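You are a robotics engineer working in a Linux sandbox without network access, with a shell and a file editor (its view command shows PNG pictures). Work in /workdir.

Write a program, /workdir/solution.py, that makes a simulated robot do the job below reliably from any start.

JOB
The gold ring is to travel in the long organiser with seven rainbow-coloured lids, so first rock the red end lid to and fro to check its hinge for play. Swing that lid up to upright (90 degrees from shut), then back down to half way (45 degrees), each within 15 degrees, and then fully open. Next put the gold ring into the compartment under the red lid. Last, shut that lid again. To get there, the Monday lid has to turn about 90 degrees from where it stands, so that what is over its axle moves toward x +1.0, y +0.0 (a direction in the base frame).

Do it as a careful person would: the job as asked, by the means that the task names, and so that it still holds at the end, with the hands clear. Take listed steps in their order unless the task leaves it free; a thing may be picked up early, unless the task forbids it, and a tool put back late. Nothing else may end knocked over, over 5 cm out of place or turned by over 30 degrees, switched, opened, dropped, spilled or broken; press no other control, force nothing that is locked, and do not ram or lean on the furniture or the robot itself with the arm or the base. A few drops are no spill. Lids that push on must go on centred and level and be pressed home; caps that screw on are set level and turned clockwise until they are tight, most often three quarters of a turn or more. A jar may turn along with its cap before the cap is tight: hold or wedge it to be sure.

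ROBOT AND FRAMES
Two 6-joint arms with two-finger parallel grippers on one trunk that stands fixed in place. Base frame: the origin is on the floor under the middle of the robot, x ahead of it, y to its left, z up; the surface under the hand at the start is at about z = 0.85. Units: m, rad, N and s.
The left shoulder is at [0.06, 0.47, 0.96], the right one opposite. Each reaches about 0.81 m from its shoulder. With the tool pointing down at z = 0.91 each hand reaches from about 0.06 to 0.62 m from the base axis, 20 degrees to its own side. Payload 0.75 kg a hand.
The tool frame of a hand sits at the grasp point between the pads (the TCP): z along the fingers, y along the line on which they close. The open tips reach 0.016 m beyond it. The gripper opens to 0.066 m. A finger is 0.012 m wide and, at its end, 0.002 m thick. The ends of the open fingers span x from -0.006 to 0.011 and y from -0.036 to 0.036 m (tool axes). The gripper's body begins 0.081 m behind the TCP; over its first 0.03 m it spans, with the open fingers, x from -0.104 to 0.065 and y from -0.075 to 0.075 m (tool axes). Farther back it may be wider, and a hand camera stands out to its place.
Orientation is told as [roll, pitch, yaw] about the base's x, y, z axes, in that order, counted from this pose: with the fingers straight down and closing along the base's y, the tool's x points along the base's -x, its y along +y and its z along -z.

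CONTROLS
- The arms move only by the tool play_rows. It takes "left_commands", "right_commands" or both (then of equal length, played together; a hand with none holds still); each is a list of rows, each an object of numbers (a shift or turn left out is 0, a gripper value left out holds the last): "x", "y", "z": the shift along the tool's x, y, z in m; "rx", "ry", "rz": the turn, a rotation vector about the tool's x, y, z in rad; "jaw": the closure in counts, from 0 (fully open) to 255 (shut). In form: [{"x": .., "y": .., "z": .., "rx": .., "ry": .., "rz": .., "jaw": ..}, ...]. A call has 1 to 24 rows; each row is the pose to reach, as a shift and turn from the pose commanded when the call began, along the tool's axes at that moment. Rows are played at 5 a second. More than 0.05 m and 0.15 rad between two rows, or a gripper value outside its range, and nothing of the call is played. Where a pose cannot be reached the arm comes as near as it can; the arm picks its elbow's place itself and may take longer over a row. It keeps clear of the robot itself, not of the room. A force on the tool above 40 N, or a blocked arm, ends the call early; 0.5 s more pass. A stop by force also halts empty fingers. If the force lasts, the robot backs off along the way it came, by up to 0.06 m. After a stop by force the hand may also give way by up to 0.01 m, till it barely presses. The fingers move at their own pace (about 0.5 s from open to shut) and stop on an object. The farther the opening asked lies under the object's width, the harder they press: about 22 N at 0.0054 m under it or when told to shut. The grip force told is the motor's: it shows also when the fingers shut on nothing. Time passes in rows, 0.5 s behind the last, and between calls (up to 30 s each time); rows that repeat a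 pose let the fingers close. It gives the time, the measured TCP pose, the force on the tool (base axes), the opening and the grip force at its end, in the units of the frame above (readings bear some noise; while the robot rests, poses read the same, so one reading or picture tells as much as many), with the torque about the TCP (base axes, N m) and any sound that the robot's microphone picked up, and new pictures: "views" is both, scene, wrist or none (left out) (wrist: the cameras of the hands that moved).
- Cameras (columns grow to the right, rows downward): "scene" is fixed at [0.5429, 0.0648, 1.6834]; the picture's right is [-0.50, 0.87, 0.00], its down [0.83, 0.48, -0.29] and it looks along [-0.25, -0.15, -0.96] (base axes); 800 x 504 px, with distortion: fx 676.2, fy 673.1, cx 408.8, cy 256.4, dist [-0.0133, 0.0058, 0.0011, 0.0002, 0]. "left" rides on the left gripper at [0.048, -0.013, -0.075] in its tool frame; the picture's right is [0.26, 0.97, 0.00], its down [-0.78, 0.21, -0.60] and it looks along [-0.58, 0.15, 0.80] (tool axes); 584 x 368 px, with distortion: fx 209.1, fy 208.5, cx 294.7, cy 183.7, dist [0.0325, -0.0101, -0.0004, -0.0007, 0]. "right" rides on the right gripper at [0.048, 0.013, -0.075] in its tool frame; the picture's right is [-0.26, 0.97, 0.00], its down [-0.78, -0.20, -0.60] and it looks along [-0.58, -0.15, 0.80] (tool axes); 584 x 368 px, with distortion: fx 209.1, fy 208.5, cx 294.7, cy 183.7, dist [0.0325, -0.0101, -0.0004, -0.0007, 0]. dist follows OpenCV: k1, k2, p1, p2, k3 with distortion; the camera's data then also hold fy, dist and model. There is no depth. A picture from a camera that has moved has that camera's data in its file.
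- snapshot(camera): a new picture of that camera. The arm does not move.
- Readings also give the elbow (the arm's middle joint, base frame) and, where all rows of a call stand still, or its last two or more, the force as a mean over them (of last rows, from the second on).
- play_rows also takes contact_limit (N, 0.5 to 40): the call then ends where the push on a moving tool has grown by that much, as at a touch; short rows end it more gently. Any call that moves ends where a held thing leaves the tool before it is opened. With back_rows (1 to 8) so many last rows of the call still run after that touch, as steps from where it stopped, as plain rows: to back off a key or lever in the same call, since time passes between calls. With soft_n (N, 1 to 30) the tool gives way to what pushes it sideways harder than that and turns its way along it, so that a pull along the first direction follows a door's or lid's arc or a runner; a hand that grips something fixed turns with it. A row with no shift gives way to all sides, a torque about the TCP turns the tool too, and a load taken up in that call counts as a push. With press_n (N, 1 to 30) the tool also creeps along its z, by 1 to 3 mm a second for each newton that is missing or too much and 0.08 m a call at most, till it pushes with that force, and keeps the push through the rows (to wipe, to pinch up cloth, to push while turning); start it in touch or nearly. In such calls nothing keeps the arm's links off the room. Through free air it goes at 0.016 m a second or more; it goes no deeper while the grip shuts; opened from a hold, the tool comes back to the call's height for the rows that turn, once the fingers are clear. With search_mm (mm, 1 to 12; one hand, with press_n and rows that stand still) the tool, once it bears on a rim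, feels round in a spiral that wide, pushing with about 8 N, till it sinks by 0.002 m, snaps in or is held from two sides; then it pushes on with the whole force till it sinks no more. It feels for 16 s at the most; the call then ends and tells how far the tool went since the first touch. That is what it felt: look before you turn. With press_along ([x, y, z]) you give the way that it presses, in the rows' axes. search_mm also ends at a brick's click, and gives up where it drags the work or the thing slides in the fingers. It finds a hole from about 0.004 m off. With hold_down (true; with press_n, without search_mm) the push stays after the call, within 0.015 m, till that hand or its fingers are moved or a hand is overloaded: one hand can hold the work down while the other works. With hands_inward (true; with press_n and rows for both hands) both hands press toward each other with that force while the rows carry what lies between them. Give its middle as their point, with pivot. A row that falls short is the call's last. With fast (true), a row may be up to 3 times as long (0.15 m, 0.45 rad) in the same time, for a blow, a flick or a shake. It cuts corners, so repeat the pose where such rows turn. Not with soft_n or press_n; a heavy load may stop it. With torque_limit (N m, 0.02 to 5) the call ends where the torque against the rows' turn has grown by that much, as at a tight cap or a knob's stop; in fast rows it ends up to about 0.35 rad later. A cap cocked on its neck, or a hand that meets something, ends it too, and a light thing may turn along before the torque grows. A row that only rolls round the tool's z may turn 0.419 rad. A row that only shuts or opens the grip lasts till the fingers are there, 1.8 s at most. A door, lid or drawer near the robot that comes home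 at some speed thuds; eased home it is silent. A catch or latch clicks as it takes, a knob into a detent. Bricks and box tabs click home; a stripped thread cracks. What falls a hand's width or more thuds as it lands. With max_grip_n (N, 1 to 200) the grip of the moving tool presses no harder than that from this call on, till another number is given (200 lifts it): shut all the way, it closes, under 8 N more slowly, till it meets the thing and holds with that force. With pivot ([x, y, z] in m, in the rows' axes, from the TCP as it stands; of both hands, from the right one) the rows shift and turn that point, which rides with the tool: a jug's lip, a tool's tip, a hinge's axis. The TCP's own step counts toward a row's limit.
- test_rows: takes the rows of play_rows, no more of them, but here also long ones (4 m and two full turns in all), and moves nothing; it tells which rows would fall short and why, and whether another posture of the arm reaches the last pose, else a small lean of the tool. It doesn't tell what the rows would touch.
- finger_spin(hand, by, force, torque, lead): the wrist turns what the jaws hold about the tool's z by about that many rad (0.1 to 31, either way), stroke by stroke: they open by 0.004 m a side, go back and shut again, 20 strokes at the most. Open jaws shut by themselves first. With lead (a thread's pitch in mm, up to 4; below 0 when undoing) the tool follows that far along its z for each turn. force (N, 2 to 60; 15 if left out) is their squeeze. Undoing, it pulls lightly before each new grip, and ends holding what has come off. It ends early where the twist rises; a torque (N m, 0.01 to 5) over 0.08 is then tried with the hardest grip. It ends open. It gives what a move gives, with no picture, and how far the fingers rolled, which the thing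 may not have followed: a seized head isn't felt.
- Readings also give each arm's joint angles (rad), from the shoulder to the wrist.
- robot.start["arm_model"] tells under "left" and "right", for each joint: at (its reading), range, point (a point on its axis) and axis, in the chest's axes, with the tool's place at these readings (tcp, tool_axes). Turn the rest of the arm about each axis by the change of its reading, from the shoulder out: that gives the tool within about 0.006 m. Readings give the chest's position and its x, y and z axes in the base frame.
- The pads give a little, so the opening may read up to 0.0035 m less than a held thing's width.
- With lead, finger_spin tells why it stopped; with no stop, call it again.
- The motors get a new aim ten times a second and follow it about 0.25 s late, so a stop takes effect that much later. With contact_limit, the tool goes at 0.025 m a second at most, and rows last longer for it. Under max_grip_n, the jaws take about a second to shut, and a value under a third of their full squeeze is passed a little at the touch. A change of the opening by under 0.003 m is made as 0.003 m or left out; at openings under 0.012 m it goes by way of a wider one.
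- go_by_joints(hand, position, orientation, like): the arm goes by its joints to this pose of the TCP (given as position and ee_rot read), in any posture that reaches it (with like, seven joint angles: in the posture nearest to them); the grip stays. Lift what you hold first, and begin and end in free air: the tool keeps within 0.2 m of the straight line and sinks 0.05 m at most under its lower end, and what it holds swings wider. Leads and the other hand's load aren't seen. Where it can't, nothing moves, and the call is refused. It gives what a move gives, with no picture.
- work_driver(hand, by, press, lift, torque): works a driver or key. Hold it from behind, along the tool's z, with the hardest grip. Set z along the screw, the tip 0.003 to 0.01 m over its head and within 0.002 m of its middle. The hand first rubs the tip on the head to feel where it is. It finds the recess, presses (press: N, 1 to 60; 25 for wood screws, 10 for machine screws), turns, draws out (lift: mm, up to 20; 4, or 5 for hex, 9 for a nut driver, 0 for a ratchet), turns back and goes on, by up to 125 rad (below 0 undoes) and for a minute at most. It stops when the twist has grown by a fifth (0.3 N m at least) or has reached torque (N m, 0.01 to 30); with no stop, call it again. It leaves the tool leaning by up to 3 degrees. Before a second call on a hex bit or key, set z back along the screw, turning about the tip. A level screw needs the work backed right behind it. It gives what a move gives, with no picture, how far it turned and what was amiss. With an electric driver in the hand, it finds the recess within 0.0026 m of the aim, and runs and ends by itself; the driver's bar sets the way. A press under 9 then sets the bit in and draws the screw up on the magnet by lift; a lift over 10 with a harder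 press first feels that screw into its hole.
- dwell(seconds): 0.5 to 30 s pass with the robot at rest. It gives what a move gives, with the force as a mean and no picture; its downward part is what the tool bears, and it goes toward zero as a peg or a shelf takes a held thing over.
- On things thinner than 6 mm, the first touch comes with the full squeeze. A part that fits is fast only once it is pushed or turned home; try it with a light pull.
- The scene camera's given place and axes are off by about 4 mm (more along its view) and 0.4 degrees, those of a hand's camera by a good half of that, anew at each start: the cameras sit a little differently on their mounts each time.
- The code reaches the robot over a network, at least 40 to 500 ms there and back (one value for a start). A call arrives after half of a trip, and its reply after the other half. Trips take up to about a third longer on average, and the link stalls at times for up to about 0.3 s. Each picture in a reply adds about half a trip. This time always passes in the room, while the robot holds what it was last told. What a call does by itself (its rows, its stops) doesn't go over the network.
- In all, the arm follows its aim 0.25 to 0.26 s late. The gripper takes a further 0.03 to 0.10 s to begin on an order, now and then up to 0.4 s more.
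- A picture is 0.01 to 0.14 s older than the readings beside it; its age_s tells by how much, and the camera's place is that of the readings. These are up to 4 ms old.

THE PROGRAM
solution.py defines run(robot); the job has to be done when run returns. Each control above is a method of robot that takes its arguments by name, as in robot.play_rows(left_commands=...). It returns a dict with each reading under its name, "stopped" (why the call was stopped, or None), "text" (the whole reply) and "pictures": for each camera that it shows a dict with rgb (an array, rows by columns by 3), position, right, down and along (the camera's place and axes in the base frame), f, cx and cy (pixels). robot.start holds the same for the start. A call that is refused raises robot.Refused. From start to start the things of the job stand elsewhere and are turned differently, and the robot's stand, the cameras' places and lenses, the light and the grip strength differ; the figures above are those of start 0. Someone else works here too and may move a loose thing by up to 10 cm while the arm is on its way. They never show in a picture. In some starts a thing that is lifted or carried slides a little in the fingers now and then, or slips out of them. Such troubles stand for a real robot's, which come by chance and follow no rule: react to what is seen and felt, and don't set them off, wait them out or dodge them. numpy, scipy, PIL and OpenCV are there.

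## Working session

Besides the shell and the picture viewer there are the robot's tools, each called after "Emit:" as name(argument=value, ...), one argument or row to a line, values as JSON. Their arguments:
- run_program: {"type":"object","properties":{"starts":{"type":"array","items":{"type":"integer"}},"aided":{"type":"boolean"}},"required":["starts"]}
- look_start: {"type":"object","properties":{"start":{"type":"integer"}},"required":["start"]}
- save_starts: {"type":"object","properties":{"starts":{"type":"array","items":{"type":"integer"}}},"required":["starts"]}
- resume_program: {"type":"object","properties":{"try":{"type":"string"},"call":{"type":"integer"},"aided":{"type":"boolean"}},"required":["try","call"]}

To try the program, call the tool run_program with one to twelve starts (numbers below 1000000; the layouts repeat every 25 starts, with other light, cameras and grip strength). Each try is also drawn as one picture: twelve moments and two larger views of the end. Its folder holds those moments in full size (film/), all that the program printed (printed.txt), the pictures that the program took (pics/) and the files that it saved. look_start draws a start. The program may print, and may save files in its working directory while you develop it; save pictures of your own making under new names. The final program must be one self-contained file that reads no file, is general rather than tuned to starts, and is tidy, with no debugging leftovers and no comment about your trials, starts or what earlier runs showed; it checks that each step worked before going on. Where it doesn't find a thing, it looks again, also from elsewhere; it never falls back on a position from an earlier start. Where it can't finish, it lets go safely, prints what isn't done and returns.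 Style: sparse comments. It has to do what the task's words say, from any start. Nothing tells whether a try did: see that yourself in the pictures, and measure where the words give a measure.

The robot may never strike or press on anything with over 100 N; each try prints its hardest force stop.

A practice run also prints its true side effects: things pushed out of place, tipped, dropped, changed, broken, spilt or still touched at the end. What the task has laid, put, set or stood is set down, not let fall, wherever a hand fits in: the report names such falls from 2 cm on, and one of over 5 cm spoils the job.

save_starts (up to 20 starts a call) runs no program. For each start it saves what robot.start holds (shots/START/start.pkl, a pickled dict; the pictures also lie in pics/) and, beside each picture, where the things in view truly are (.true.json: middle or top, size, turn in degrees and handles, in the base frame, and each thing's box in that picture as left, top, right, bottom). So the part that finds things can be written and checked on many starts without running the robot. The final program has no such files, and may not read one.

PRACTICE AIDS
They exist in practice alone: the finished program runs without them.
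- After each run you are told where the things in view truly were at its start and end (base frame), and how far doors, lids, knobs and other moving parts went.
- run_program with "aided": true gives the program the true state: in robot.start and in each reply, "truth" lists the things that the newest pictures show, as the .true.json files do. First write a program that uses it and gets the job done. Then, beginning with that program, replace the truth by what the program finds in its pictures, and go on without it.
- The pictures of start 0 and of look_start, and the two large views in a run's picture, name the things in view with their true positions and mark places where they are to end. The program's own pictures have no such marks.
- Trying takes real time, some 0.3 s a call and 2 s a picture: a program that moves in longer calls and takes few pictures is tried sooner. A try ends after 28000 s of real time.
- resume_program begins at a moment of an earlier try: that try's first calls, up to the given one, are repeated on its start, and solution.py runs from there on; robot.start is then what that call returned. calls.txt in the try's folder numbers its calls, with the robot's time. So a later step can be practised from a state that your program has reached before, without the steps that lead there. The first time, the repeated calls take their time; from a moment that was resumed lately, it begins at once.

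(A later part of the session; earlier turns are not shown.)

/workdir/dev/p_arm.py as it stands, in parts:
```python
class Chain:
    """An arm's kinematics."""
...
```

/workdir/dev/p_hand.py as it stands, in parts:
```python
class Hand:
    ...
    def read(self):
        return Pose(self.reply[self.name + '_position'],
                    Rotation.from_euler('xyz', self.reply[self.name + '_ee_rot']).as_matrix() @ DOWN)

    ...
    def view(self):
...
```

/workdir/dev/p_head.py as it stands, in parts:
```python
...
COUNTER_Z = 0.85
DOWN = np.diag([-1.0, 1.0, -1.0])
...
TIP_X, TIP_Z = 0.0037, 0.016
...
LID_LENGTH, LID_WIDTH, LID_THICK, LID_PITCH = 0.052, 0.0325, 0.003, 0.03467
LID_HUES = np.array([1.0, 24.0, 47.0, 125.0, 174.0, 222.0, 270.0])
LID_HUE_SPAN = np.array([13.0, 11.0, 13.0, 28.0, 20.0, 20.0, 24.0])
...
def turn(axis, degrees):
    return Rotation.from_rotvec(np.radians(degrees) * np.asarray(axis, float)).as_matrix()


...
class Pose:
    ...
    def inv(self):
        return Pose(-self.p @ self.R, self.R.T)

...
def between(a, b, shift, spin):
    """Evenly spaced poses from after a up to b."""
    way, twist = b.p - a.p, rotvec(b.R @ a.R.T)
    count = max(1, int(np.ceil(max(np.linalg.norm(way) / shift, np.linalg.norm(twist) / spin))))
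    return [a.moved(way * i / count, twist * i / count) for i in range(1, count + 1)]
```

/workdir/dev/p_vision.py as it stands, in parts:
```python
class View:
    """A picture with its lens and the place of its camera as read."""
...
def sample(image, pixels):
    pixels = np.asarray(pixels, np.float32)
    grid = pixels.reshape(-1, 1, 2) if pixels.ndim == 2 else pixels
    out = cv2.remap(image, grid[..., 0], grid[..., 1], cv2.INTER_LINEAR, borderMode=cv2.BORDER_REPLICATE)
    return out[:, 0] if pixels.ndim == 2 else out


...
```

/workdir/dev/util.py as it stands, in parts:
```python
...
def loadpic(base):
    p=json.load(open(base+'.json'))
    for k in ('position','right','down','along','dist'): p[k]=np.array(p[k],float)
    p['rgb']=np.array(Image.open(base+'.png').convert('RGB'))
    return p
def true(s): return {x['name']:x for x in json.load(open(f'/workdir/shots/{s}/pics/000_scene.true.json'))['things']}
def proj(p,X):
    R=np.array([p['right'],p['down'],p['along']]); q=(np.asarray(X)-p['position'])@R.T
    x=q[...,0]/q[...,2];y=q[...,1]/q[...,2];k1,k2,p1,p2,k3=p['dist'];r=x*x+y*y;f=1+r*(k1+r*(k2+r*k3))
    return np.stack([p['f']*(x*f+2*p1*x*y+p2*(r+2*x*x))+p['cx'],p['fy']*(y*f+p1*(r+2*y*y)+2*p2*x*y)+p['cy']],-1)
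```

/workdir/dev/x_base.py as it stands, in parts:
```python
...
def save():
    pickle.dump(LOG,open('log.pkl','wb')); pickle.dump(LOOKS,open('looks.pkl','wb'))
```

```bash
cd /workdir/dev; cat p_arm.py p_hand.py x_base.py e9.py
```

```text
class Chain:
    """An arm's kinematics."""

    def __init__(self, model, chest):
        used = [i for i, axis in enumerate(model['axis']) if np.linalg.norm(axis) > 0.5]
        self.used = used
        self.rest = np.array(model['at'])[used]
        self.limits = np.array(model['range'])[used]
        self.points = chest(np.array(model['point'])[used])
        self.axes = unit(np.array(model['axis'])[used] @ chest.R.T)
        self.tool = chest * Pose(model['tcp'], Rotation.from_matrix(np.array(model['tool_axes']).T).as_matrix())

    def forward(self, q):
        turns = Rotation.from_rotvec(self.axes * (q - self.rest)[:, None]).as_matrix()
        p, R, points, axes = np.zeros(3), np.eye(3), [], []
        for point, axis, step in zip(self.points, self.axes, turns):
            points.append(p + R @ point)
            axes.append(R @ axis)
            p, R = p + R @ (point - step @ point), R @ step
        tool = Pose(p, R) * self.tool
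        return tool, np.hstack([np.cross(axes, tool.p - np.array(points)), axes]).T

    def solve(self, pose, q):
        """Joint angles for the pose, found from q on, or None."""
        for _ in range(30):
            tool, J = self.forward(q)
            error = np.r_[pose.p - tool.p, rotvec(pose.R @ tool.R.T)]
            if np.abs(error).max() < 2e-5:
                return q
            step = J.T @ np.linalg.solve(J @ J.T + 1e-5 * np.eye(6), error)
            q = np.clip(q + step * min(1, 0.4 / np.abs(step).max()), *self.limits.T)
        return None


class Hand:
    """Moves an arm by the true pose of its tool, allowing for the joints' friction."""

    def __init__(self, robot, name):
        self.robot, self.name, self.reply = robot, name, robot.start
        self.chain = Chain(robot.start['arm_model'][name],
                           Pose(robot.start['chest position'], np.array(robot.start['chest axes']).T))
        self.command = self.read
        self.nominal_mount = self.mount = self.read.inv() * View(robot.start['pictures'][name]).pose
        self.fix = Pose()
        # How far each joint's command leads it while it turns backward and forward.
        self.slack = np.array([[-3, -33, -8, -3, -8, -3], [3, 8, 10, 3, 3, 3]]) / 1000

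    @property
    def read(self):
        return Pose(self.reply[self.name + '_position'],
                    Rotation.from_euler('xyz', self.reply[self.name + '_ee_rot']).as_matrix() @ DOWN)

    @property
    def pose(self):
        return self.read * self.fix

    @property
    def opening(self):
        return self.reply[self.name + '_grip_width']

    def joints(self, pose):
        return self.chain.solve(pose, np.array(self.reply[self.name + '_joint angles'])[self.chain.used])

    def play(self, commands, jaw=None, **options):
        poses = [pose for a, b in zip([self.command] + commands, commands) for pose in between(a, b, 0.045, 0.14)]
        for first in range(0, len(poses), 24):
            rows = []
            for pose in poses[first:first + 24]:
                step = self.command.inv() * pose
                rows.append(dict(zip(('x', 'y', 'z', 'rx', 'ry', 'rz'), np.r_[step.p, rotvec(step.R)].tolist())))
                if jaw is not None:
                    rows[-1]['jaw'] = jaw
            self.reply = self.robot.play_rows(**{self.name + '_commands': rows}, **options)
            self.command = pose
            if self.reply['stopped']:
                print('STOP', self.reply['stopped'][:30])
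                self.command = self.read
                return

    def move(self, *goals, step=0.02, learn=False, **options):
        path = [self.read]
        for goal in goals:
            path += between(path[-1], goal * self.fix.inv(), step, 6 * step)
        q = begin = self.joints(self.read)
        lead = self.joints(self.command) - q
        anchor, way, commands = q, np.zeros(6), []
        for pose in path[1:]:
            last, q = q, self.chain.solve(pose, q)
            turning = np.abs(q - anchor) > 0.001
            way = np.where(turning, np.sign(q - anchor), way)
            anchor = np.where(turning, q, anchor)
            before, lead = lead, np.select([way < 0, way > 0], self.slack, lead)
            if np.abs(lead - before)[1] > 0.01:
                commands.append(self.chain.forward(last + lead)[0])
            commands.append(self.chain.forward(q + lead)[0])
        self.play(commands, **options)
        q = self.joints(self.read)
        lead = self.joints(self.command) - q
        if learn:
            self.slack += 0.6 * (lead - self.slack) * np.array([way < 0, way > 0])
        LOG.append(dict(h=self.name, way=way, moved=q - begin, lead=lead, q=q, err=self.pose.p - goals[-1].p,
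                        rot=rotvec(self.pose.R @ goals[-1].R.T), F=self.force, stop=bool(self.reply['stopped']), step=step))


    def settle(self, goal, within=0.001, **options):
        """Goes to a pose in free air as exactly as the arm can."""
        for _ in range(4):
            self.move(goal, learn=True, **options)
            if np.linalg.norm(self.pose.p - goal.p) < within:
                break

    @property
    def force(self):
        return np.array(self.reply[self.name + '_force'])

    def shove(self, rise, bias=np.zeros(3)):
        """Moves the command up or down against something, easing off any sideways force."""
        self.play([self.command.moved(rise * Z + 0.0001 * (self.force + bias) * [1, 1, 0])])

    def reaches(self, *goals):
        q, pose = self.chain.rest, self.chain.tool
        for goal in goals:
            for pose in between(pose, goal, 0.08, 0.4):
                q = self.chain.solve(pose, q)
                if q is None:
                    return False
            if q[2] < 0.9:
                return False
        return True

    def view(self):
        self.snap = self.robot.snapshot(camera=self.name)
        view = View(self.snap['pictures'][self.name])
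        view.read = view.pose * self.nominal_mount.inv()
        if self.mount is self.nominal_mount:
            self.mount = find_mount(view, self.mount, self.opening) or self.mount
            if self.mount is not self.nominal_mount: print('mount', self.name, (self.mount.p - self.nominal_mount.p) * 1e3)
        return view

    def look(self, box, search=4, tag=''):
        view = self.view()
        guess = box.inv() * view.read * self.fix * self.mount
        found = locate_camera(view, guess, search)
        t = truth(self.snap, 'Monday lid'); o = truth(self.snap, 'weekly pill organiser')
        tr = (t and t['now'], t and t['pivot'], o and (o['yaw'], o['tilt']))
        LOOKS.append(dict(tag=tag, pic=self.snap['pictures'][self.name], guess=(guess.p, guess.R), search=search, truth=tr, mount=(self.mount.p, self.mount.R), opening=self.opening))
        if found is None:
            print('  look failed', tag, tr)
            return None
        eye, angle, good, _ = found
        P = box * eye * self.mount.inv()
        drift = (P.p - view.read.p) * [1, 1, 0]
        box.p -= drift
        print('  look', tag, 'box', np.round(box.p[:2] * 1e3, 1), 'dz %.1f' % ((P.p - view.read.p)[2] * 1e3), np.round(np.degrees(rotvec(P.R @ view.read.R.T)), 1), 'ang', angle and round(angle, 1), 'good', round(good, 2), 'truth', tr)
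        self.fix = view.read.inv() * P.moved(-drift)
        return angle


import pickle
np.set_printoptions(precision=4, suppress=True, linewidth=170)
def truth(r,name):
    for x in r.get('truth') or []:
        if x['name']==name: return x
LOG=[]
def hook_R(pitch,side=1):
    z=np.array([np.sin(np.radians(pitch)),0,-np.cos(np.radians(pitch))]); x=side*Y
    return np.array([x,np.cross(z,x),z]).T
LOOKS=[]
def finger_points(side,opening=FULL_OPENING):
    b=finger_block(opening,side)
    return np.vstack([np.linspace(b[i],b[j],12) for i,j in BLOCK_EDGES])
def extra(h):
    return [l for l in h.reply['text'].split('\n') if not l.startswith(('left','right','time','chest'))]
def save():
    pickle.dump(LOG,open('log.pkl','wb')); pickle.dump(LOOKS,open('looks.pkl','wb'))
PARK=dict(left=Pose([0.25,0.27,1.06],DOWN),right=Pose([0.25,-0.3,1.06],DOWN))
def run(robot):
    try: job(robot)
    finally: save()
def job(robot):
    L=Hand(robot,'left'); Rr=Hand(robot,'right')
    t=truth(robot.start,'Monday lid'); box=Pose(t['pivot'])
    L.view(); Rr.view()
    RH=turn(X,35)@DOWN
    L.move(PARK['left'],step=0.04)
    def hold(p): return box*Pose(np.array(p)-RH@[TIP_X,0,TIP_Z],RH)
    Rr.move(hold([-0.04,-0.069,0.05])); Rr.look(box,8,'hold')
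    Rr.settle(hold([-0.04,-0.069,0.012]),0.002,jaw=255)
    Rr.move(hold([-0.04,-0.069,0.0]),step=0.005)
    for i in range(14):
        Rr.shove(-0.007)
        if Rr.force[2]>25: break
    R=turn(Z,-15)@hook_R(63); C=np.array([0.0085,-0.033,TIP_Z])
    def at(p): return box*Pose(np.array(p)-R@C,R)
    def tip(): return box.inv()(L.pose(C))
    L.move(at([-0.08,0,0.05])); L.look(box,8,'hook high')
    L.settle(at([-0.06,0.004,0.0]),0.002); L.look(box,4,'hook mid')
    L.settle(at([-0.055,0.004,-0.008])); L.look(box,4,'hook low')
    L.move(at([-0.0455,0.004,-0.008]),step=0.003)
    print('tip',tip()*1e3)
    for i in range(24):
        L.shove(0.005,3*X); print('lift',i,np.round(tip()*1e3,1),L.force,extra(L))
        if tip()[2]>0.01: break
    angle=L.look(box,4,'popped')
    L.move(at([-0.035,0.004,0.03]),step=0.005); angle=L.look(box,4,'raised') or angle
    L.move(at([-0.07,0.02,0.04]))
    Rr.move(Rr.pose.moved(0.05*Z),step=0.01); Rr.play([Rr.command]*2,jaw=0); Rr.look(box,8,'let go')
    for H,s,pitch in ((Rr,-1,45),(Rr,-1,50),(Rr,-1,55),(L,1,45),(L,1,50),(L,1,55)):
        RS=turn(Z,-50*s)@hook_R(pitch,-s); TIP=np.array([TIP_X,0.033*s,TIP_Z])
        if H.reaches(*[box*Pose(np.array(p)-RS@TIP,RS) for p in ([0.045,0.003*s,0.02],[0.03,0.003*s,0.04])]): break
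    print('swing with',H.name,pitch)
    O=Rr if H is L else L
    O.move(O.pose.moved(0.05*Z),PARK[O.name],step=0.04)
    pts=(finger_points(s)-TIP)@RS.T
    def touch(angle,side,gap=0,y=-0.003*s,r=0.035):
        F=turn(Y,angle); q=pts@F+[-r,y,0]
        q=q[(q[:,0]>-LID_LENGTH)&(np.abs(q[:,1])<LID_WIDTH/2)]
        n=-q[:,2].max()-gap if side>0 else LID_THICK-q[:,2].min()+gap
        return box*Pose(F@[-r,y,n]-RS@TIP,RS)
    def aside(P): return P.moved(box.R@[0,0.035*s,0])
    H.move(box*Pose(np.array([-0.06,0.04*s,0.09])-RS@TIP,RS),box*Pose(np.array([-0.06,0.04*s,0.05])-RS@TIP,RS)); angle=H.look(box,8,'turned') or angle
    for target in (90,45,120,20):
        side=1 if target>angle else -1
        P=touch(angle,side,0.006)
        H.move(aside(P),learn=True); H.look(box,4,'aside')
        H.settle(P,0.002)
        H.move(*[touch(a,side) for a in np.linspace(angle,target,6)],step=0.004)
        print('swung',target,extra(H),H.force,(H.pose.p-touch(target,side).p)*1e3)
        angle=H.look(box,4,'at %d'%target) or target
        if target==20: break
        P=touch(angle,side,0.006); H.move(P,aside(P),step=0.01); angle=H.look(box,4,'off') or angle
    H.move(touch(0,-1),step=0.004); H.look(box,4,'down')
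    for i in range(12):
        H.shove(-0.006); print('home',np.round(box.inv()(H.pose(TIP))*1e3,1),H.force,extra(H))
        if H.force[2]>25 or 'click' in H.reply['text']: break
    H.move(touch(0,-1,0.04),step=0.01); H.look(box,4,'end')
```

View /workdir/start0/pics/000_scene.png

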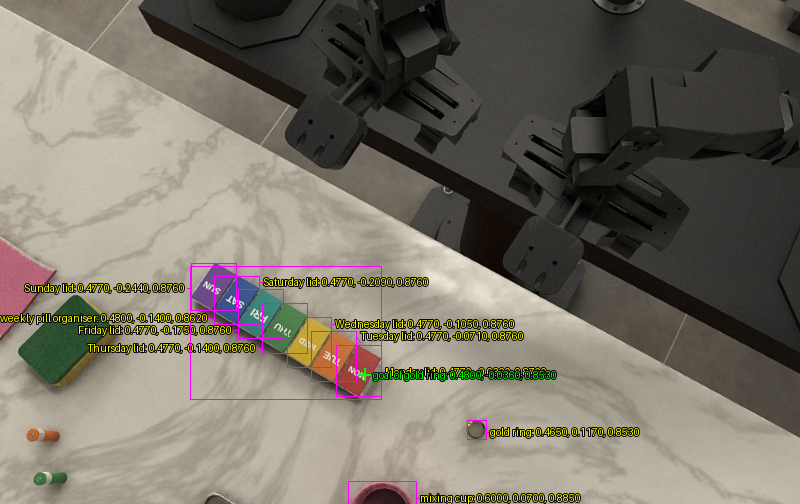

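```bash
cd /workdir; cat dev/rep.sh dev/util.py dev/mont.py dev/l1.py; ls runs | tail -8; ls runs/017_start0 runs/017_start0/pics | head -50; cat shots/0/pics/*scene*.true.json | head -c 3000
```

```text
#!/bin/bash
# prints the logs of the last N runs
cd /workdir/runs; for d in $(ls -d * | sort -n | tail -$1); do echo "== $d"; cut -c1-${2:-250} $d/printed.txt | tail -${3:-100}; done
import json,pickle,numpy as np,cv2
from PIL import Image
np.set_printoptions(precision=4, suppress=True, linewidth=160)
def loadpic(base):
    p=json.load(open(base+'.json'))
    for k in ('position','right','down','along','dist'): p[k]=np.array(p[k],float)
    p['rgb']=np.array(Image.open(base+'.png').convert('RGB'))
    return p
def true(s): return {x['name']:x for x in json.load(open(f'/workdir/shots/{s}/pics/000_scene.true.json'))['things']}
def proj(p,X):
    R=np.array([p['right'],p['down'],p['along']]); q=(np.asarray(X)-p['position'])@R.T
    x=q[...,0]/q[...,2];y=q[...,1]/q[...,2];k1,k2,p1,p2,k3=p['dist'];r=x*x+y*y;f=1+r*(k1+r*(k2+r*k3))
    return np.stack([p['f']*(x*f+2*p1*x*y+p2*(r+2*x*x))+p['cx'],p['fy']*(y*f+p1*(r+2*y*y)+2*p2*x*y)+p['cy']],-1)
import sys
from PIL import Image
def mont(files,out,cols=2,scale=1.0,crop=None):
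    ims=[Image.open(f).convert('RGB') for f in files]
    if crop: ims=[i.crop(crop) for i in ims]
    ims=[i.resize((int(i.width*scale),int(i.height*scale)),Image.LANCZOS) for i in ims]
    w=max(i.width for i in ims);h=max(i.height for i in ims)
    W=Image.new('RGB',(w*cols,h*((len(ims)+cols-1)//cols)))
    for k,i in enumerate(ims): W.paste(i,((k%cols)*w,(k//cols)*h))
    W.save(out)
if __name__=='__main__':
    a=sys.argv[1:]; crop=None
    if a[0].startswith('c='): crop=tuple(map(int,a.pop(0)[2:].split(',')))
    mont(a[2:],'/workdir/pics/v.png',int(a[0]),float(a[1]),crop)
from vis import *
import sys,time
LK=pickle.load(open('/workdir/runs/017_start0/looks.pkl','rb'))
ims=[]
for i in (0,3,7,9,13,15):
    l=LK[i]; v=View(l['pic']); t=time.time(); r=locate_camera(v,Pose(*l['guess']),l['search']); 
    print(l['tag'],time.time()-t,r and (r[1],r[2]),l['truth'])
    if r is None: continue
    ims.append(draw(l['pic'],r[0],r[1],r[3][0]))
grid(ims)
012_start0
013_start1
014_start0
015_start0
016_start0
016_start18
017_start0
017_start17
runs/017_start0:
calls.txt
film
film.png
log.pkl
looks.pkl
pics
printed.txt
solution.py

runs/017_start0/pics:
000_left.json
000_left.png
000_right.json
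000_right.png
000_scene.json
000_scene.png
001_left.json
001_left.png
002_right.json
002_right.png
006_right.json
006_right.png
018_left.json
018_left.png
020_left.json
020_left.png
025_left.json
025_left.png
041_left.json
041_left.png
044_left.json
044_left.png
049_right.json
049_right.png
053_right.json
053_right.png
055_right.json
055_right.png
060_right.json
060_right.png
063_right.json
063_right.png
065_right.json
065_right.png
072_right.json
072_right.png
074_right.json
074_right.png
076_right.json
{"time_s": 0.0, "things": [{"name": "Monday lid", "centre": [0.477, -0.036, 0.876], "handles": [[0.453, -0.036, 0.876]], "moves": "turns", "axis": [0.0, 1.0, 0.0], "pivot": [0.503, -0.036, 0.874], "now": -0.0, "shut_open": [0.0, 120.0], "box": [336, 345, 381, 396]}, {"name": "gold ring", "centre": [0.465, 0.117, 0.853], "size": [0.022, 0.021, 0.006], "yaw": 36.0, "tilt": 0, "foot_top_z": [0.85, 0.856], "box": [467, 420, 486, 439]}, {"name": "Monday compartment", "top": [0.48, -0.036, 0.853], "size": [0.028, 0.036], "yaw": -90.0}, {"name": "Wednesday lid", "centre": [0.477, -0.105, 0.876], "handles": [[0.453, -0.105, 0.876]], "moves": "turns", "axis": [0.0, 1.0, 0.0], "pivot": [0.503, -0.105, 0.874], "now": -0.0, "shut_open": [0.0, 120.0], "box": [287, 317, 331, 367]}, {"name": "Tuesday lid", "centre": [0.477, -0.071, 0.876], "handles": [[0.453, -0.071, 0.876]], "moves": "turns", "axis": [0.0, 1.0, 0.0], "pivot": [0.503, -0.071, 0.874], "now": -0.0, "shut_open": [0.0, 120.0], "box": [311, 331, 356, 381]}, {"name": "Thursday lid", "centre": [0.477, -0.14, 0.876], "handles": [[0.453, -0.14, 0.876]], "moves": "turns", "axis": [0.0, 1.0, 0.0], "pivot": [0.503, -0.14, 0.874], "now": -0.0, "shut_open": [0.0, 120.0], "box": [262, 303, 307, 353]}, {"name": "Friday lid", "centre":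 [0.477, -0.175, 0.876], "handles": [[0.453, -0.175, 0.876]], "moves": "turns", "axis": [0.0, 1.0, 0.0], "pivot": [0.503, -0.175, 0.874], "now": -0.0, "shut_open": [0.0, 120.0], "box": [238, 289, 283, 338]}, {"name": "weekly pill organiser", "centre": [0.48, -0.14, 0.862], "size": [0.245, 0.045, 0.024], "yaw": -90.0, "tilt": 0, "foot_top_z": [0.85, 0.874], "box": [190, 266, 381, 399]}, {"name": "Saturday lid", "centre": [0.477, -0.209, 0.876], "handles": [[0.453, -0.209, 0.876]], "moves": "turns", "axis": [0.0, 1.0, 0.0], "pivot": [0.503, -0.209, 0.874], "now": -0.0, "shut_open": [0.0, 120.0], "box": [214, 276, 259, 324]}, {"name": "Sunday lid", "centre": [0.477, -0.244, 0.876], "handles": [[0.453, -0.244, 0.876]], "moves": "turns", "axis": [0.0, 1.0, 0.0], "pivot": [0.503, -0.244, 0.874], "now": -0.0, "shut_open": [0.0, 120.0], "box": [191, 263, 236, 310]}, {"name": "travel bottle cap", "centre": [0.61, 0.18, 0.968], "size": [0.038, 0.038, 0.016], "yaw": -80.0, "tilt": 0, "foot_top_z": [0.96, 0.976]}, {"name": "mixing cup", "centre": [0.6, 0.07, 0.885], "size": [0.072, 0.068, 0.07], "yaw": -90.0, "tilt": 0, "foot_top_z": [0.85, 0.92], "box": [348, 481, 416, 516]}, {"name": "travel bottle", "centre": [0.61, 0.18, 0.911], "size": [0.052, 0.052, 0.123], "yaw": -80.0, "tilt": 0, "foot_top_z": [0.85, 0.973]}, {"name": "hand wash bottle pump", "centre": [0.715, 0.08, 1.009], "handles": [[0.72, 0.08, 1.015]], "moves": "slides", "axis": [0.0, 0.0, -1.0], "now": -0.0, "shut_open": [0.0, 0.012]}]}
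```

```bash
cd /workdir/dev; cat vis.py; cat > r0.py <<'E'
from util import *
ims=[]
for s in range(40):
    p=loadpic(f'/workdir/shots/{s}/pics/000_scene'); t=true(s).get('gold ring')
    if t is None: print(s,'hidden'); ims.append(np.zeros((192,192,3),np.uint8)); continue
    c=proj(p,np.array(t['centre'])); 
    im=cv2.getRectSubPix(p['rgb'],(48,48),tuple(map(float,c)))
    im=cv2.resize(im,None,fx=4,fy=4,interpolation=cv2.INTER_CUBIC); cv2.putText(im,str(s),(2,14),0,0.5,(255,0,0),1)
    ims.append(im); print(s,t['centre'],t['size'],t['yaw'],np.round(c))
W=np.vstack([np.hstack(ims[i:i+8]) for i in range(0,40,8)])
Image.fromarray(W).save('/workdir/pics/v.png')
E
python3 r0.py
```

```text
from util import *
exec(open('/workdir/dev/p_head.py').read()+open('/workdir/dev/p_vision.py').read())
def draw(pic,eye,angle,extra=None,scale=3,crop=True):
    v=View(pic); im=cv2.resize(pic['rgb'],None,fx=scale,fy=scale,interpolation=cv2.INTER_CUBIC); allp=[]
    for k in range(7):
        c=LID_CORNERS@turn(Y,(angle or 0) if k==0 else 0).T-k*LID_PITCH*Y
        q=eye.inv()(c)
        if q[:,2].min()<0.01: continue
        uv=(v.pixels(q)+0.5)*scale; 
        if k<4: allp.append(uv)
        hull=cv2.convexHull(uv.astype(np.float32))
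        cv2.polylines(im,[(hull*16).astype(np.int32)],True,(0,255,255),1,cv2.LINE_AA,4)
    if extra is not None:
        for q in (v.pixels(extra)+0.5)*scale: cv2.circle(im,tuple(q.astype(int)),1,(255,255,255),-1)
    if crop:
        c=np.vstack(allp).mean(0).astype(int); x=int(np.clip(c[0]-390,0,im.shape[1]-780)); y=int(np.clip(c[1]-240,0,im.shape[0]-480)); im=im[y:y+480,x:x+780]
    return im
def grid(ims,cols=2):
    h=max(i.shape[0] for i in ims);w=max(i.shape[1] for i in ims)
    W=np.zeros((h*((len(ims)+cols-1)//cols),w*cols,3),np.uint8)
    for k,i in enumerate(ims): W[(k//cols)*h:(k//cols)*h+i.shape[0],(k%cols)*w:(k%cols)*w+i.shape[1]]=i
    Image.fromarray(W).save('/workdir/pics/v.png')
0 [0.465, 0.117, 0.853] [0.022, 0.021, 0.006] 36.0 [479. 427.]
1 [0.454, 0.111, 0.853] [0.022, 0.021, 0.006] 169.0 [503. 385.]
2 [0.426, 0.054, 0.853] [0.022, 0.021, 0.006] -67.0 [421. 380.]
3 [0.348, -0.086, 0.853] [0.022, 0.021, 0.006] 65.0 [335. 247.]
4 [0.3, -0.036, 0.853] [0.022, 0.021, 0.006] 22.0 [458. 309.]
5 [0.384, 0.015, 0.853] [0.022, 0.021, 0.006] -107.0 [439. 298.]
6 [0.48, -0.049, 0.853] [0.022, 0.021, 0.006] 118.0 [476. 413.]
7 [0.31, -0.05, 0.853] [0.022, 0.021, 0.006] -75.0 [369. 238.]
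8 [0.409, 0.124, 0.853] [0.022, 0.021, 0.006] -98.0 [458. 392.]
9 [0.425, 0.129, 0.853] [0.022, 0.021, 0.006] 107.0 [526. 230.]
10 [0.358, -0.117, 0.853] [0.022, 0.021, 0.006] -150.0 [381. 243.]
11 [0.384, -0.096, 0.853] [0.022, 0.021, 0.006] -163.0 [370. 297.]
12 [0.421, -0.072, 0.853] [0.022, 0.021, 0.006] -28.0 [378. 284.]
13 [0.368, -0.011, 0.853] [0.022, 0.021, 0.006] 109.0 [392. 335.]
14 [0.312, 0.002, 0.853] [0.022, 0.021, 0.006] -9.0 [437. 272.]
15 [0.477, -0.009, 0.853] [0.022, 0.021, 0.006] 62.0 [448. 333.]
16 [0.458, 0.077, 0.853] [0.022, 0.021, 0.006] -62.0 [453. 391.]
17 [0.523, 0.136, 0.853] [0.022, 0.021, 0.006] -21.0 [453. 424.]
18 [0.346, -0.13, 0.853] [0.022, 0.021, 0.006] 153.0 [362. 251.]
19 [0.318, 0.017, 0.853] [0.022, 0.021, 0.006] -172.0 [445. 316.]
20 [0.352, 0.014, 0.853] [0.022, 0.021, 0.006] 68.0 [316. 302.]
21 [0.319, -0.088, 0.853] [0.022, 0.021, 0.006] -134.0 [363. 308.]
22 [0.315, 0.027, 0.853] [0.022, 0.021, 0.006] 115.0 [392. 331.]
23 [0.323, -0.003, 0.853] [0.022, 0.021, 0.006] 34.0 [419. 300.]
24 [0.449, -0.098, 0.853] [0.022, 0.021, 0.006] -45.0 [443. 287.]
25 [0.465, 0.117, 0.853] [0.022, 0.021, 0.006] 36.0 [527. 387.]
26 [0.454, 0.111, 0.853] [0.022, 0.021, 0.006] 168.0 [411. 408.]
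27 [0.426, 0.054, 0.853] [0.022, 0.021, 0.006] -67.0 [359. 261.]
28 [0.348, -0.086, 0.853] [0.022, 0.021, 0.006] 65.0 [409. 245.]
29 [0.3, -0.036, 0.853] [0.022, 0.021, 0.006] 22.0 [367. 286.]
30 [0.384, 0.015, 0.853] [0.022, 0.021, 0.006] -107.0 [387. 250.]
31 [0.48, -0.049, 0.853] [0.022, 0.021, 0.006] 118.0 [393. 434.]
32 [0.31, -0.05, 0.853] [0.022, 0.021, 0.006] -75.0 [403. 215.]
33 [0.409, 0.124, 0.853] [0.022, 0.021, 0.006] -98.0 [473. 387.]
34 [0.425, 0.129, 0.853] [0.022, 0.021, 0.006] 107.0 [321. 252.]
35 [0.358, -0.117, 0.853] [0.022, 0.021, 0.006] -150.0 [339. 352.]
36 [0.384, -0.096, 0.853] [0.022, 0.021, 0.006] -163.0 [436. 275.]
37 [0.421, -0.072, 0.853] [0.022, 0.021, 0.006] -27.0 [380. 270.]
38 [0.368, -0.011, 0.853] [0.022, 0.021, 0.006] 109.0 [368. 251.]
39 [0.312, 0.002, 0.853] [0.022, 0.021, 0.006] -9.0 [419. 231.]
```

View /workdir/pics/v.png

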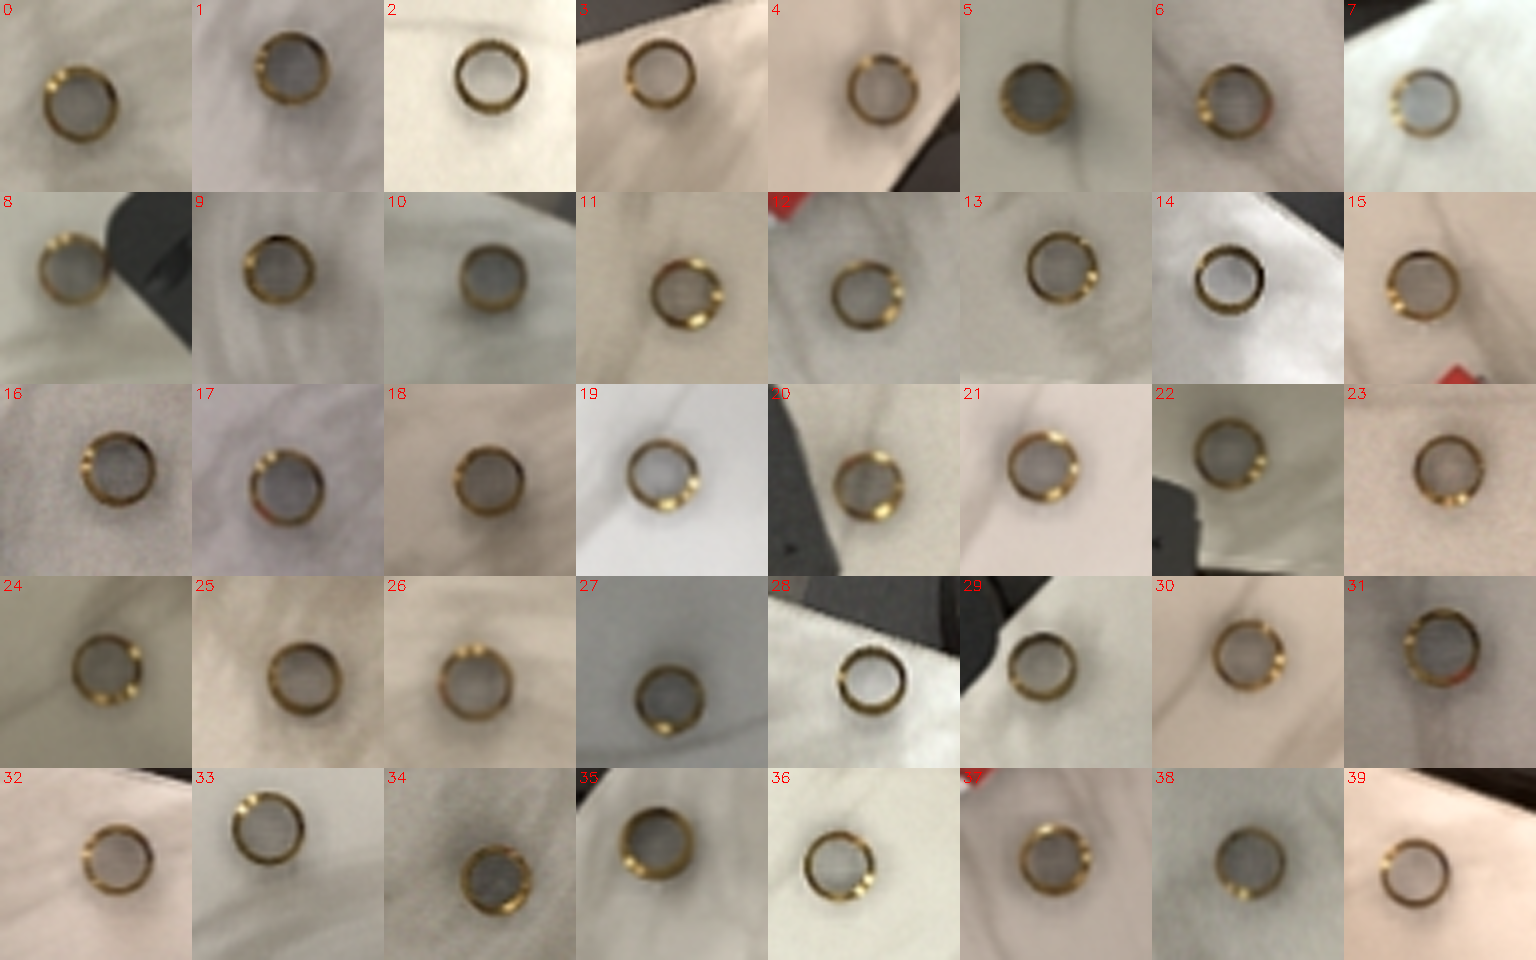

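```bash
cd /workdir/dev; cat > p_ring.py <<'E'
def goldness(view):
    red, green, blue = cv2.split(view.rgb + 0.03)
    return np.log((red + green) / (2 * blue)) * (np.abs(view.hue - 38) < 30)


def find_ring(view, eye, middle, span, height=COUNTER_Z + RING_HEIGHT / 2):
    """The best ring-shaped gold trace on a level plane within span of middle: (place, strength)."""
    cell = 0.0007
    steps = np.arange(-span - 0.02, span + 0.02, cell)
    plane = np.stack(np.broadcast_arrays(middle[0] + steps[:, None], middle[1] + steps[None], height), -1)
    seen = eye.inv()(plane)
    pixels = view.pixels(seen)
    shown = (seen[..., 2] > 0.02) & (pixels > 0).all(2) & (pixels < view.dark.shape[::-1]).all(2)
    gold = cv2.GaussianBlur(sample(goldness(view), pixels) * shown, (0, 0), 1.0)

    def circle(radius):
        angles = np.linspace(0, 2 * np.pi, 16, endpoint=False)
        offsets = np.round(radius / cell * np.c_[np.cos(angles), np.sin(angles)]).astype(int)
        return np.array([np.roll(gold, -offset, (0, 1)) for offset in offsets])

    band = circle(RING_RADIUS - 0.0008) - np.maximum(circle(RING_RADIUS + 0.005), circle(RING_RADIUS - 0.006))
    strength = np.sort(band, 0)[2:10].mean(0)
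    best = np.unravel_index(strength.argmax(), strength.shape)
    find_ring.debug = strength, gold
    return plane[best], strength[best]
E
sed -i 's/^LID_HUES = /RING_RADIUS, RING_HEIGHT = 0.01075, 0.006\nLID_HUES = /' p_head.py
sed -i "s#open('/workdir/dev/p_vision.py').read())#open('/workdir/dev/p_vision.py').read()+open('/workdir/dev/p_ring.py').read())#" vis.py
cat > r1.py <<'E'
from vis import *
import time
for s in range(40):
    p=loadpic(f'/workdir/shots/{s}/pics/000_scene'); t=true(s).get('gold ring')
    v=View(p); t0=time.time(); c,st=find_ring(v,v.pose,[0.45,0],0.3)
    S=find_ring.debug[0].copy(); b=np.unravel_index(S.argmax(),S.shape); S[max(0,b[0]-35):b[0]+35,max(0,b[1]-35):b[1]+35]=-1
    print(s,np.round((c-t['centre'])*1e3,1),round(float(st),3),'second',round(float(S.max()),3),round(time.time()-t0,2))
E
python3 r1.py
```

```text
0 [ 4.5 -2.3  0. ] 0.268 second 0.03 0.75
1 [-8.3  1.6  0. ] 0.27 second 0.017 0.37
2 [-6.2 -3.   0. ] 0.233 second 0.026 0.37
3 [-7.3 -1.6  0. ] 0.248 second 0.035 0.32
4 [-3.4 -4.7  0. ] 0.198 second 0.036 0.33
5 [-2.7 -5.3  0. ] 0.257 second 0.052 0.56
6 [-0.  -4.3  0. ] 0.234 second 0.02 0.36
7 [-0.1 -5.4  0. ] 0.123 second 0.037 0.34
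8 [ 1.  -7.9  0. ] 0.183 second 0.036 0.44
9 [-5.9  1.8  0. ] 0.276 second 0.056 0.55
10 [-4.7  2.8  0. ] 0.176 second 0.026 0.42
11 [-2.7 -3.5  0. ] 0.188 second 0.046 0.34
12 [-2.6  1.2  0. ] 0.21 second 0.036 0.32
13 [ 6.3 -1.   0. ] 0.244 second 0.047 0.35
14 [ 1.4 -6.3  0. ] 0.233 second 0.03 0.54
15 [-4. -3.  0.] 0.221 second 0.031 0.34
16 [-3.2  6.9  0. ] 0.236 second 0.047 0.36
17 [2.5 1.1 0. ] 0.239 second 0.039 0.39
18 [0.3 3.2 0. ] 0.237 second 0.037 0.39
19 [1.7 3.2 0. ] 0.19 second 0.037 0.62
20 [-2.2 -0.8  0. ] 0.165 second 0.046 0.41
21 [4.9 3.2 0. ] 0.227 second 0.02 0.37
22 [7.5 6.5 0. ] 0.226 second 0.054 0.35
23 [4.4 0.8 0. ] 0.176 second 0.066 0.49
24 [ 2.3 -2.9  0. ] 0.234 second 0.065 0.37
25 [2.4 4.7 0. ] 0.241 second 0.038 0.34
26 [2.9 2.3 0. ] 0.201 second 0.109 0.35
27 [-7.6 -5.1  0. ] 0.241 second 0.055 0.35
28 [2.5 3.3 0. ] 0.228 second 0.033 0.49
29 [-3.4 -1.9  0. ] 0.191 second 0.041 0.34
30 [5.  0.3 0. ] 0.22 second 0.04 0.33
31 [-7.  -0.8  0. ] 0.284 second 0.042 0.33
32 [-2.9  6.5  0. ] 0.203 second 0.022 0.33
33 [ -5.3 -10.7   0. ] 0.222 second 0.043 0.55
34 [-5.9 -4.5  0. ] 0.312 second 0.022 0.33
35 [-7.5  2.8  0. ] 0.324 second 0.025 0.35
36 [-2.7  7.7  0. ] 0.234 second 0.042 0.33
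37 [ 0.9 -0.2  0. ] 0.255 second 0.03 0.36
38 [0.7 0.4 0. ] 0.175 second 0.048 0.39
39 [ 5.6 -6.3  0. ] 0.142 second 0.072 0.36
```

```bash
cd /workdir/dev; cat > ik3.py <<'E'
from util import *
exec(open('p_head.py').read()+open('p_arm.py').read())
st=pickle.load(open('/workdir/shots/0/start.pkl','rb'))
ch={n:Chain(st['arm_model'][n],Pose(st['chest position'],np.array(st['chest axes']).T)) for n in ('left','right')}
print(ch['left'].limits.T)
def aim(az,pitch,roll):
    # roll 0: camera below/behind, 180: camera on top, +-90: to the side
    return turn(Z,az)@turn(Y,-pitch)@turn(Z,roll)@DOWN
def solve(n,goal):
    c=ch[n]; q,pose=c.rest,c.tool
    for pose in between(pose,goal,0.08,0.4):
        q=c.solve(pose,q)
        if q is None: return None
    return q
TIP=np.array([TIP_X,0,TIP_Z])
if __name__=='__main__':
  print(aim(90,35,-90)-turn(X,35)@DOWN)
  for cx,cy in ((.53,-.09),(.53,-.14),(.53,-.19),(.48,-.09),(.43,-.19)):
    piv=np.array([cx+.0228+.009,cy+.104+.010,.874]); print('box',cx,cy)
    for pitch in (25,35,45,55):
        row=[]
        for az in (90,80,70,60,50,40):
            R=aim(az,pitch,-90); q=solve('right',Pose(piv+[0.045,-0.004,0.025]-R@TIP,R))
            row.append('  --   --  ' if q is None else '%.2f %5.2f '%(q[2],q[4]))
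        print('  swing pitch',pitch,'|'.join(row))
    for n,s in (('left',-1),('right',1)):
      for roll in (0,180):
        row=[]
        for pitch in (0,15,25,35):
          for az in (90,75):
            R=aim(s*az,pitch,roll+0.01*s*0); q=solve(n,Pose(piv+[-0.0225,0,-0.012]-R@TIP,R))
            row.append('  --   --  ' if q is None else '%.2f %5.2f '%(q[2],q[5]))
        print('  place',n,roll,'|'.join(row))
E
python3 ik3.py
```

```text
[[-3.0543 -1.8151  0.0349 -3.0543 -1.8326 -3.0543]
 [ 3.0543  1.2217  3.1067  3.0543  2.1991  3.0543]]
[[ 0. -0.  0.]
 [ 0.  0.  0.]
 [-0.  0.  0.]]
box 0.53 -0.09
  swing pitch 25   --   --  |  --   --  |  --   --  |  --   --  |  --   --  |  --   --  
  swing pitch 35   --   --  |  --   --  |  --   --  |  --   --  |  --   --  |  --   --  
  swing pitch 45   --   --  |  --   --  |  --   --  |0.48  0.87 |0.63  0.74 |0.67  0.70 
  swing pitch 55   --   --  |  --   --  |0.66  0.76 |0.85  0.55 |0.94  0.39 |0.97  0.33 
  place left 0   --   --  |  --   --  |  --   --  |  --   --  |  --   --  |0.65 -0.71 |0.73 -1.13 |0.96 -0.90 
  place left 180   --   --  |  --   --  |  --   --  |  --   --  |0.43  2.17 |0.73  2.41 |0.77  1.98 |1.01  2.22 
  place right 0   --   --  |  --   --  |  --   --  |  --   --  |  --   --  |  --   --  |  --   --  |0.63 -0.74 
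  place right 180   --   --  |  --   --  |  --   --  |  --   --  |  --   --  |  --   --  |  --   --  |0.71  2.37 
box 0.53 -0.14
  swing pitch 25   --   --  |  --   --  |  --   --  |  --   --  |  --   --  |  --   --  
  swing pitch 35   --   --  |  --   --  |  --   --  |0.45  1.09 |0.61  0.97 |0.66  0.92 
  swing pitch 45   --   --  |0.27  1.20 |0.71  0.91 |0.87  0.73 |0.97  0.60 |1.00  0.54 
  swing pitch 55   --   --  |0.70  0.96 |0.94  0.73 |1.09  0.52 |1.18  0.33 |1.21  0.22 
  place left 0   --   --  |  --   --  |  --   --  |  --   --  |  --   --  |  --   --  |  --   --  |0.62 -0.74 
  place left 180   --   --  |  --   --  |  --   --  |  --   --  |  --   --  |  --   --  |  --   --  |0.70  2.38 
  place right 0   --   --  |  --   --  |  --   --  |  --   --  |0.28 -0.94 |0.66 -0.71 |0.74 -1.14 |0.97 -0.90 
  place right 180   --   --  |  --   --  |  --   --  |  --   --  |0.45  2.16 |0.74  2.41 |0.78  1.97 |1.02  2.21 
box 0.53 -0.19
  swing pitch 25   --   --  |  --   --  |  --   --  |  --   --  |0.47  1.24 |0.55  1.19 
  swing pitch 35   --   --  |0.36  1.32 |0.68  1.09 |0.84  0.94 |0.93  0.84 |0.97  0.78 
  swing pitch 45   --   --  |0.74  1.07 |0.95  0.86 |1.09  0.68 |1.18  0.54 |1.22  0.45 
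  swing pitch 55 0.60  1.21 |0.92  0.96 |1.12  0.74 |1.26  0.54 |1.35  0.34 |1.40  0.16 
  place left 0   --   --  |  --   --  |  --   --  |  --   --  |  --   --  |  --   --  |  --   --  |  --   --  
  place left 180   --   --  |  --   --  |  --   --  |  --   --  |  --   --  |  --   --  |  --   --  |  --   --  
  place right 0   --   --  |  --   --  |0.50 -0.96 |0.66 -0.70 |0.81 -1.10 |0.98 -0.84 |1.00 -1.29 |1.19 -1.05 
  place right 180   --   --  |  --   --  |0.58  2.16 |0.74  2.43 |0.86  2.02 |1.02  2.29 |1.03  1.83 |1.22  2.06 
box 0.48 -0.09
  swing pitch 25   --   --  |  --   --  |  --   --  |  --   --  |  --   --  |  --   --  
  swing pitch 35   --   --  |  --   --  |0.43  1.13 |0.62  0.98 |0.70  0.91 |0.71  0.90 
  swing pitch 45   --   --  |0.66  0.98 |0.86  0.78 |0.97  0.63 |1.03  0.54 |1.04  0.53 
  swing pitch 55 0.60  1.06 |0.89  0.81 |1.07  0.59 |1.18  0.40 |1.23  0.24 |1.24  0.22 
  place left 0   --   --  |  --   --  |0.61 -0.85 |0.73 -0.58 |0.91 -0.99 |1.04 -0.70 |1.10 -1.20 |1.25 -0.92 
  place left 180   --   --  |  --   --  |0.69  2.27 |0.81  2.55 |0.95  2.13 |1.09  2.42 |1.14  1.92 |1.29  2.19 
  place right 0   --   --  |  --   --  |  --   --  |  --   --  |0.49 -0.86 |0.72 -0.59 |0.84 -1.05 |1.03 -0.77 
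  place right 180   --   --  |  --   --  |  --   --  |  --   --  |0.59  2.26 |0.79  2.54 |0.89  2.06 |1.07  2.34 
box 0.43 -0.19
  swing pitch 25 1.00  1.18 |1.10  1.07 |1.18  0.98 |1.23  0.91 |1.26  0.87 |1.28  0.85 
  swing pitch 35 1.17  1.05 |1.28  0.90 |1.37  0.76 |1.44  0.65 |1.48  0.57 |1.49  0.55 
  swing pitch 45 1.29  0.97 |1.42  0.79 |1.53  0.61 |1.60  0.45 |1.65  0.31 |1.66  0.25 
  swing pitch 55 1.38  0.96 |1.53  0.77 |1.65  0.58 |1.73  0.38 |1.78  0.19 |1.80 -0.05 
  place left 0   --   --  |  --   --  |  --   --  |  --   --  |0.39 -0.72 |0.64 -0.44 |0.83 -0.92 |0.99 -0.60 
  place left 180   --   --  |  --   --  |  --   --  |  --   --  |0.53  2.39 |0.73  2.68 |0.88  2.19 |1.04  2.52 
  place right 0 0.96 -0.76 |0.96 -0.50 |1.26 -0.92 |1.31 -0.63 |1.41 -1.11 |1.50 -0.80 |1.54 -1.38 |1.65 -1.10 
  place right 180 1.01  2.37 |1.01  2.63 |1.29  2.20 |1.35  2.50 |1.44  2.01 |1.53  2.32 |1.56  1.74 |1.68  2.01 
```

```bash
cd /workdir; ls runs/017_start0/pics | grep png | tr '\n' ' '; python3 dev/mont.py 2 1.3 runs/017_start0/pics/006_right.png runs/017_start0/pics/049_right.png runs/017_start0/pics/065_right.png runs/017_start0/pics/076_right.png
```

```text
000_left.png 000_right.png 000_scene.png 001_left.png 002_right.png 006_right.png 018_left.png 020_left.png 025_left.png 041_left.png 044_left.png 049_right.png 053_right.png 055_right.png 060_right.png 063_right.png 065_right.png 072_right.png 074_right.png 076_right.png 083_right.png 085_right.png 087_right.png 093_right.png 095_right.png 106_right.png 
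```

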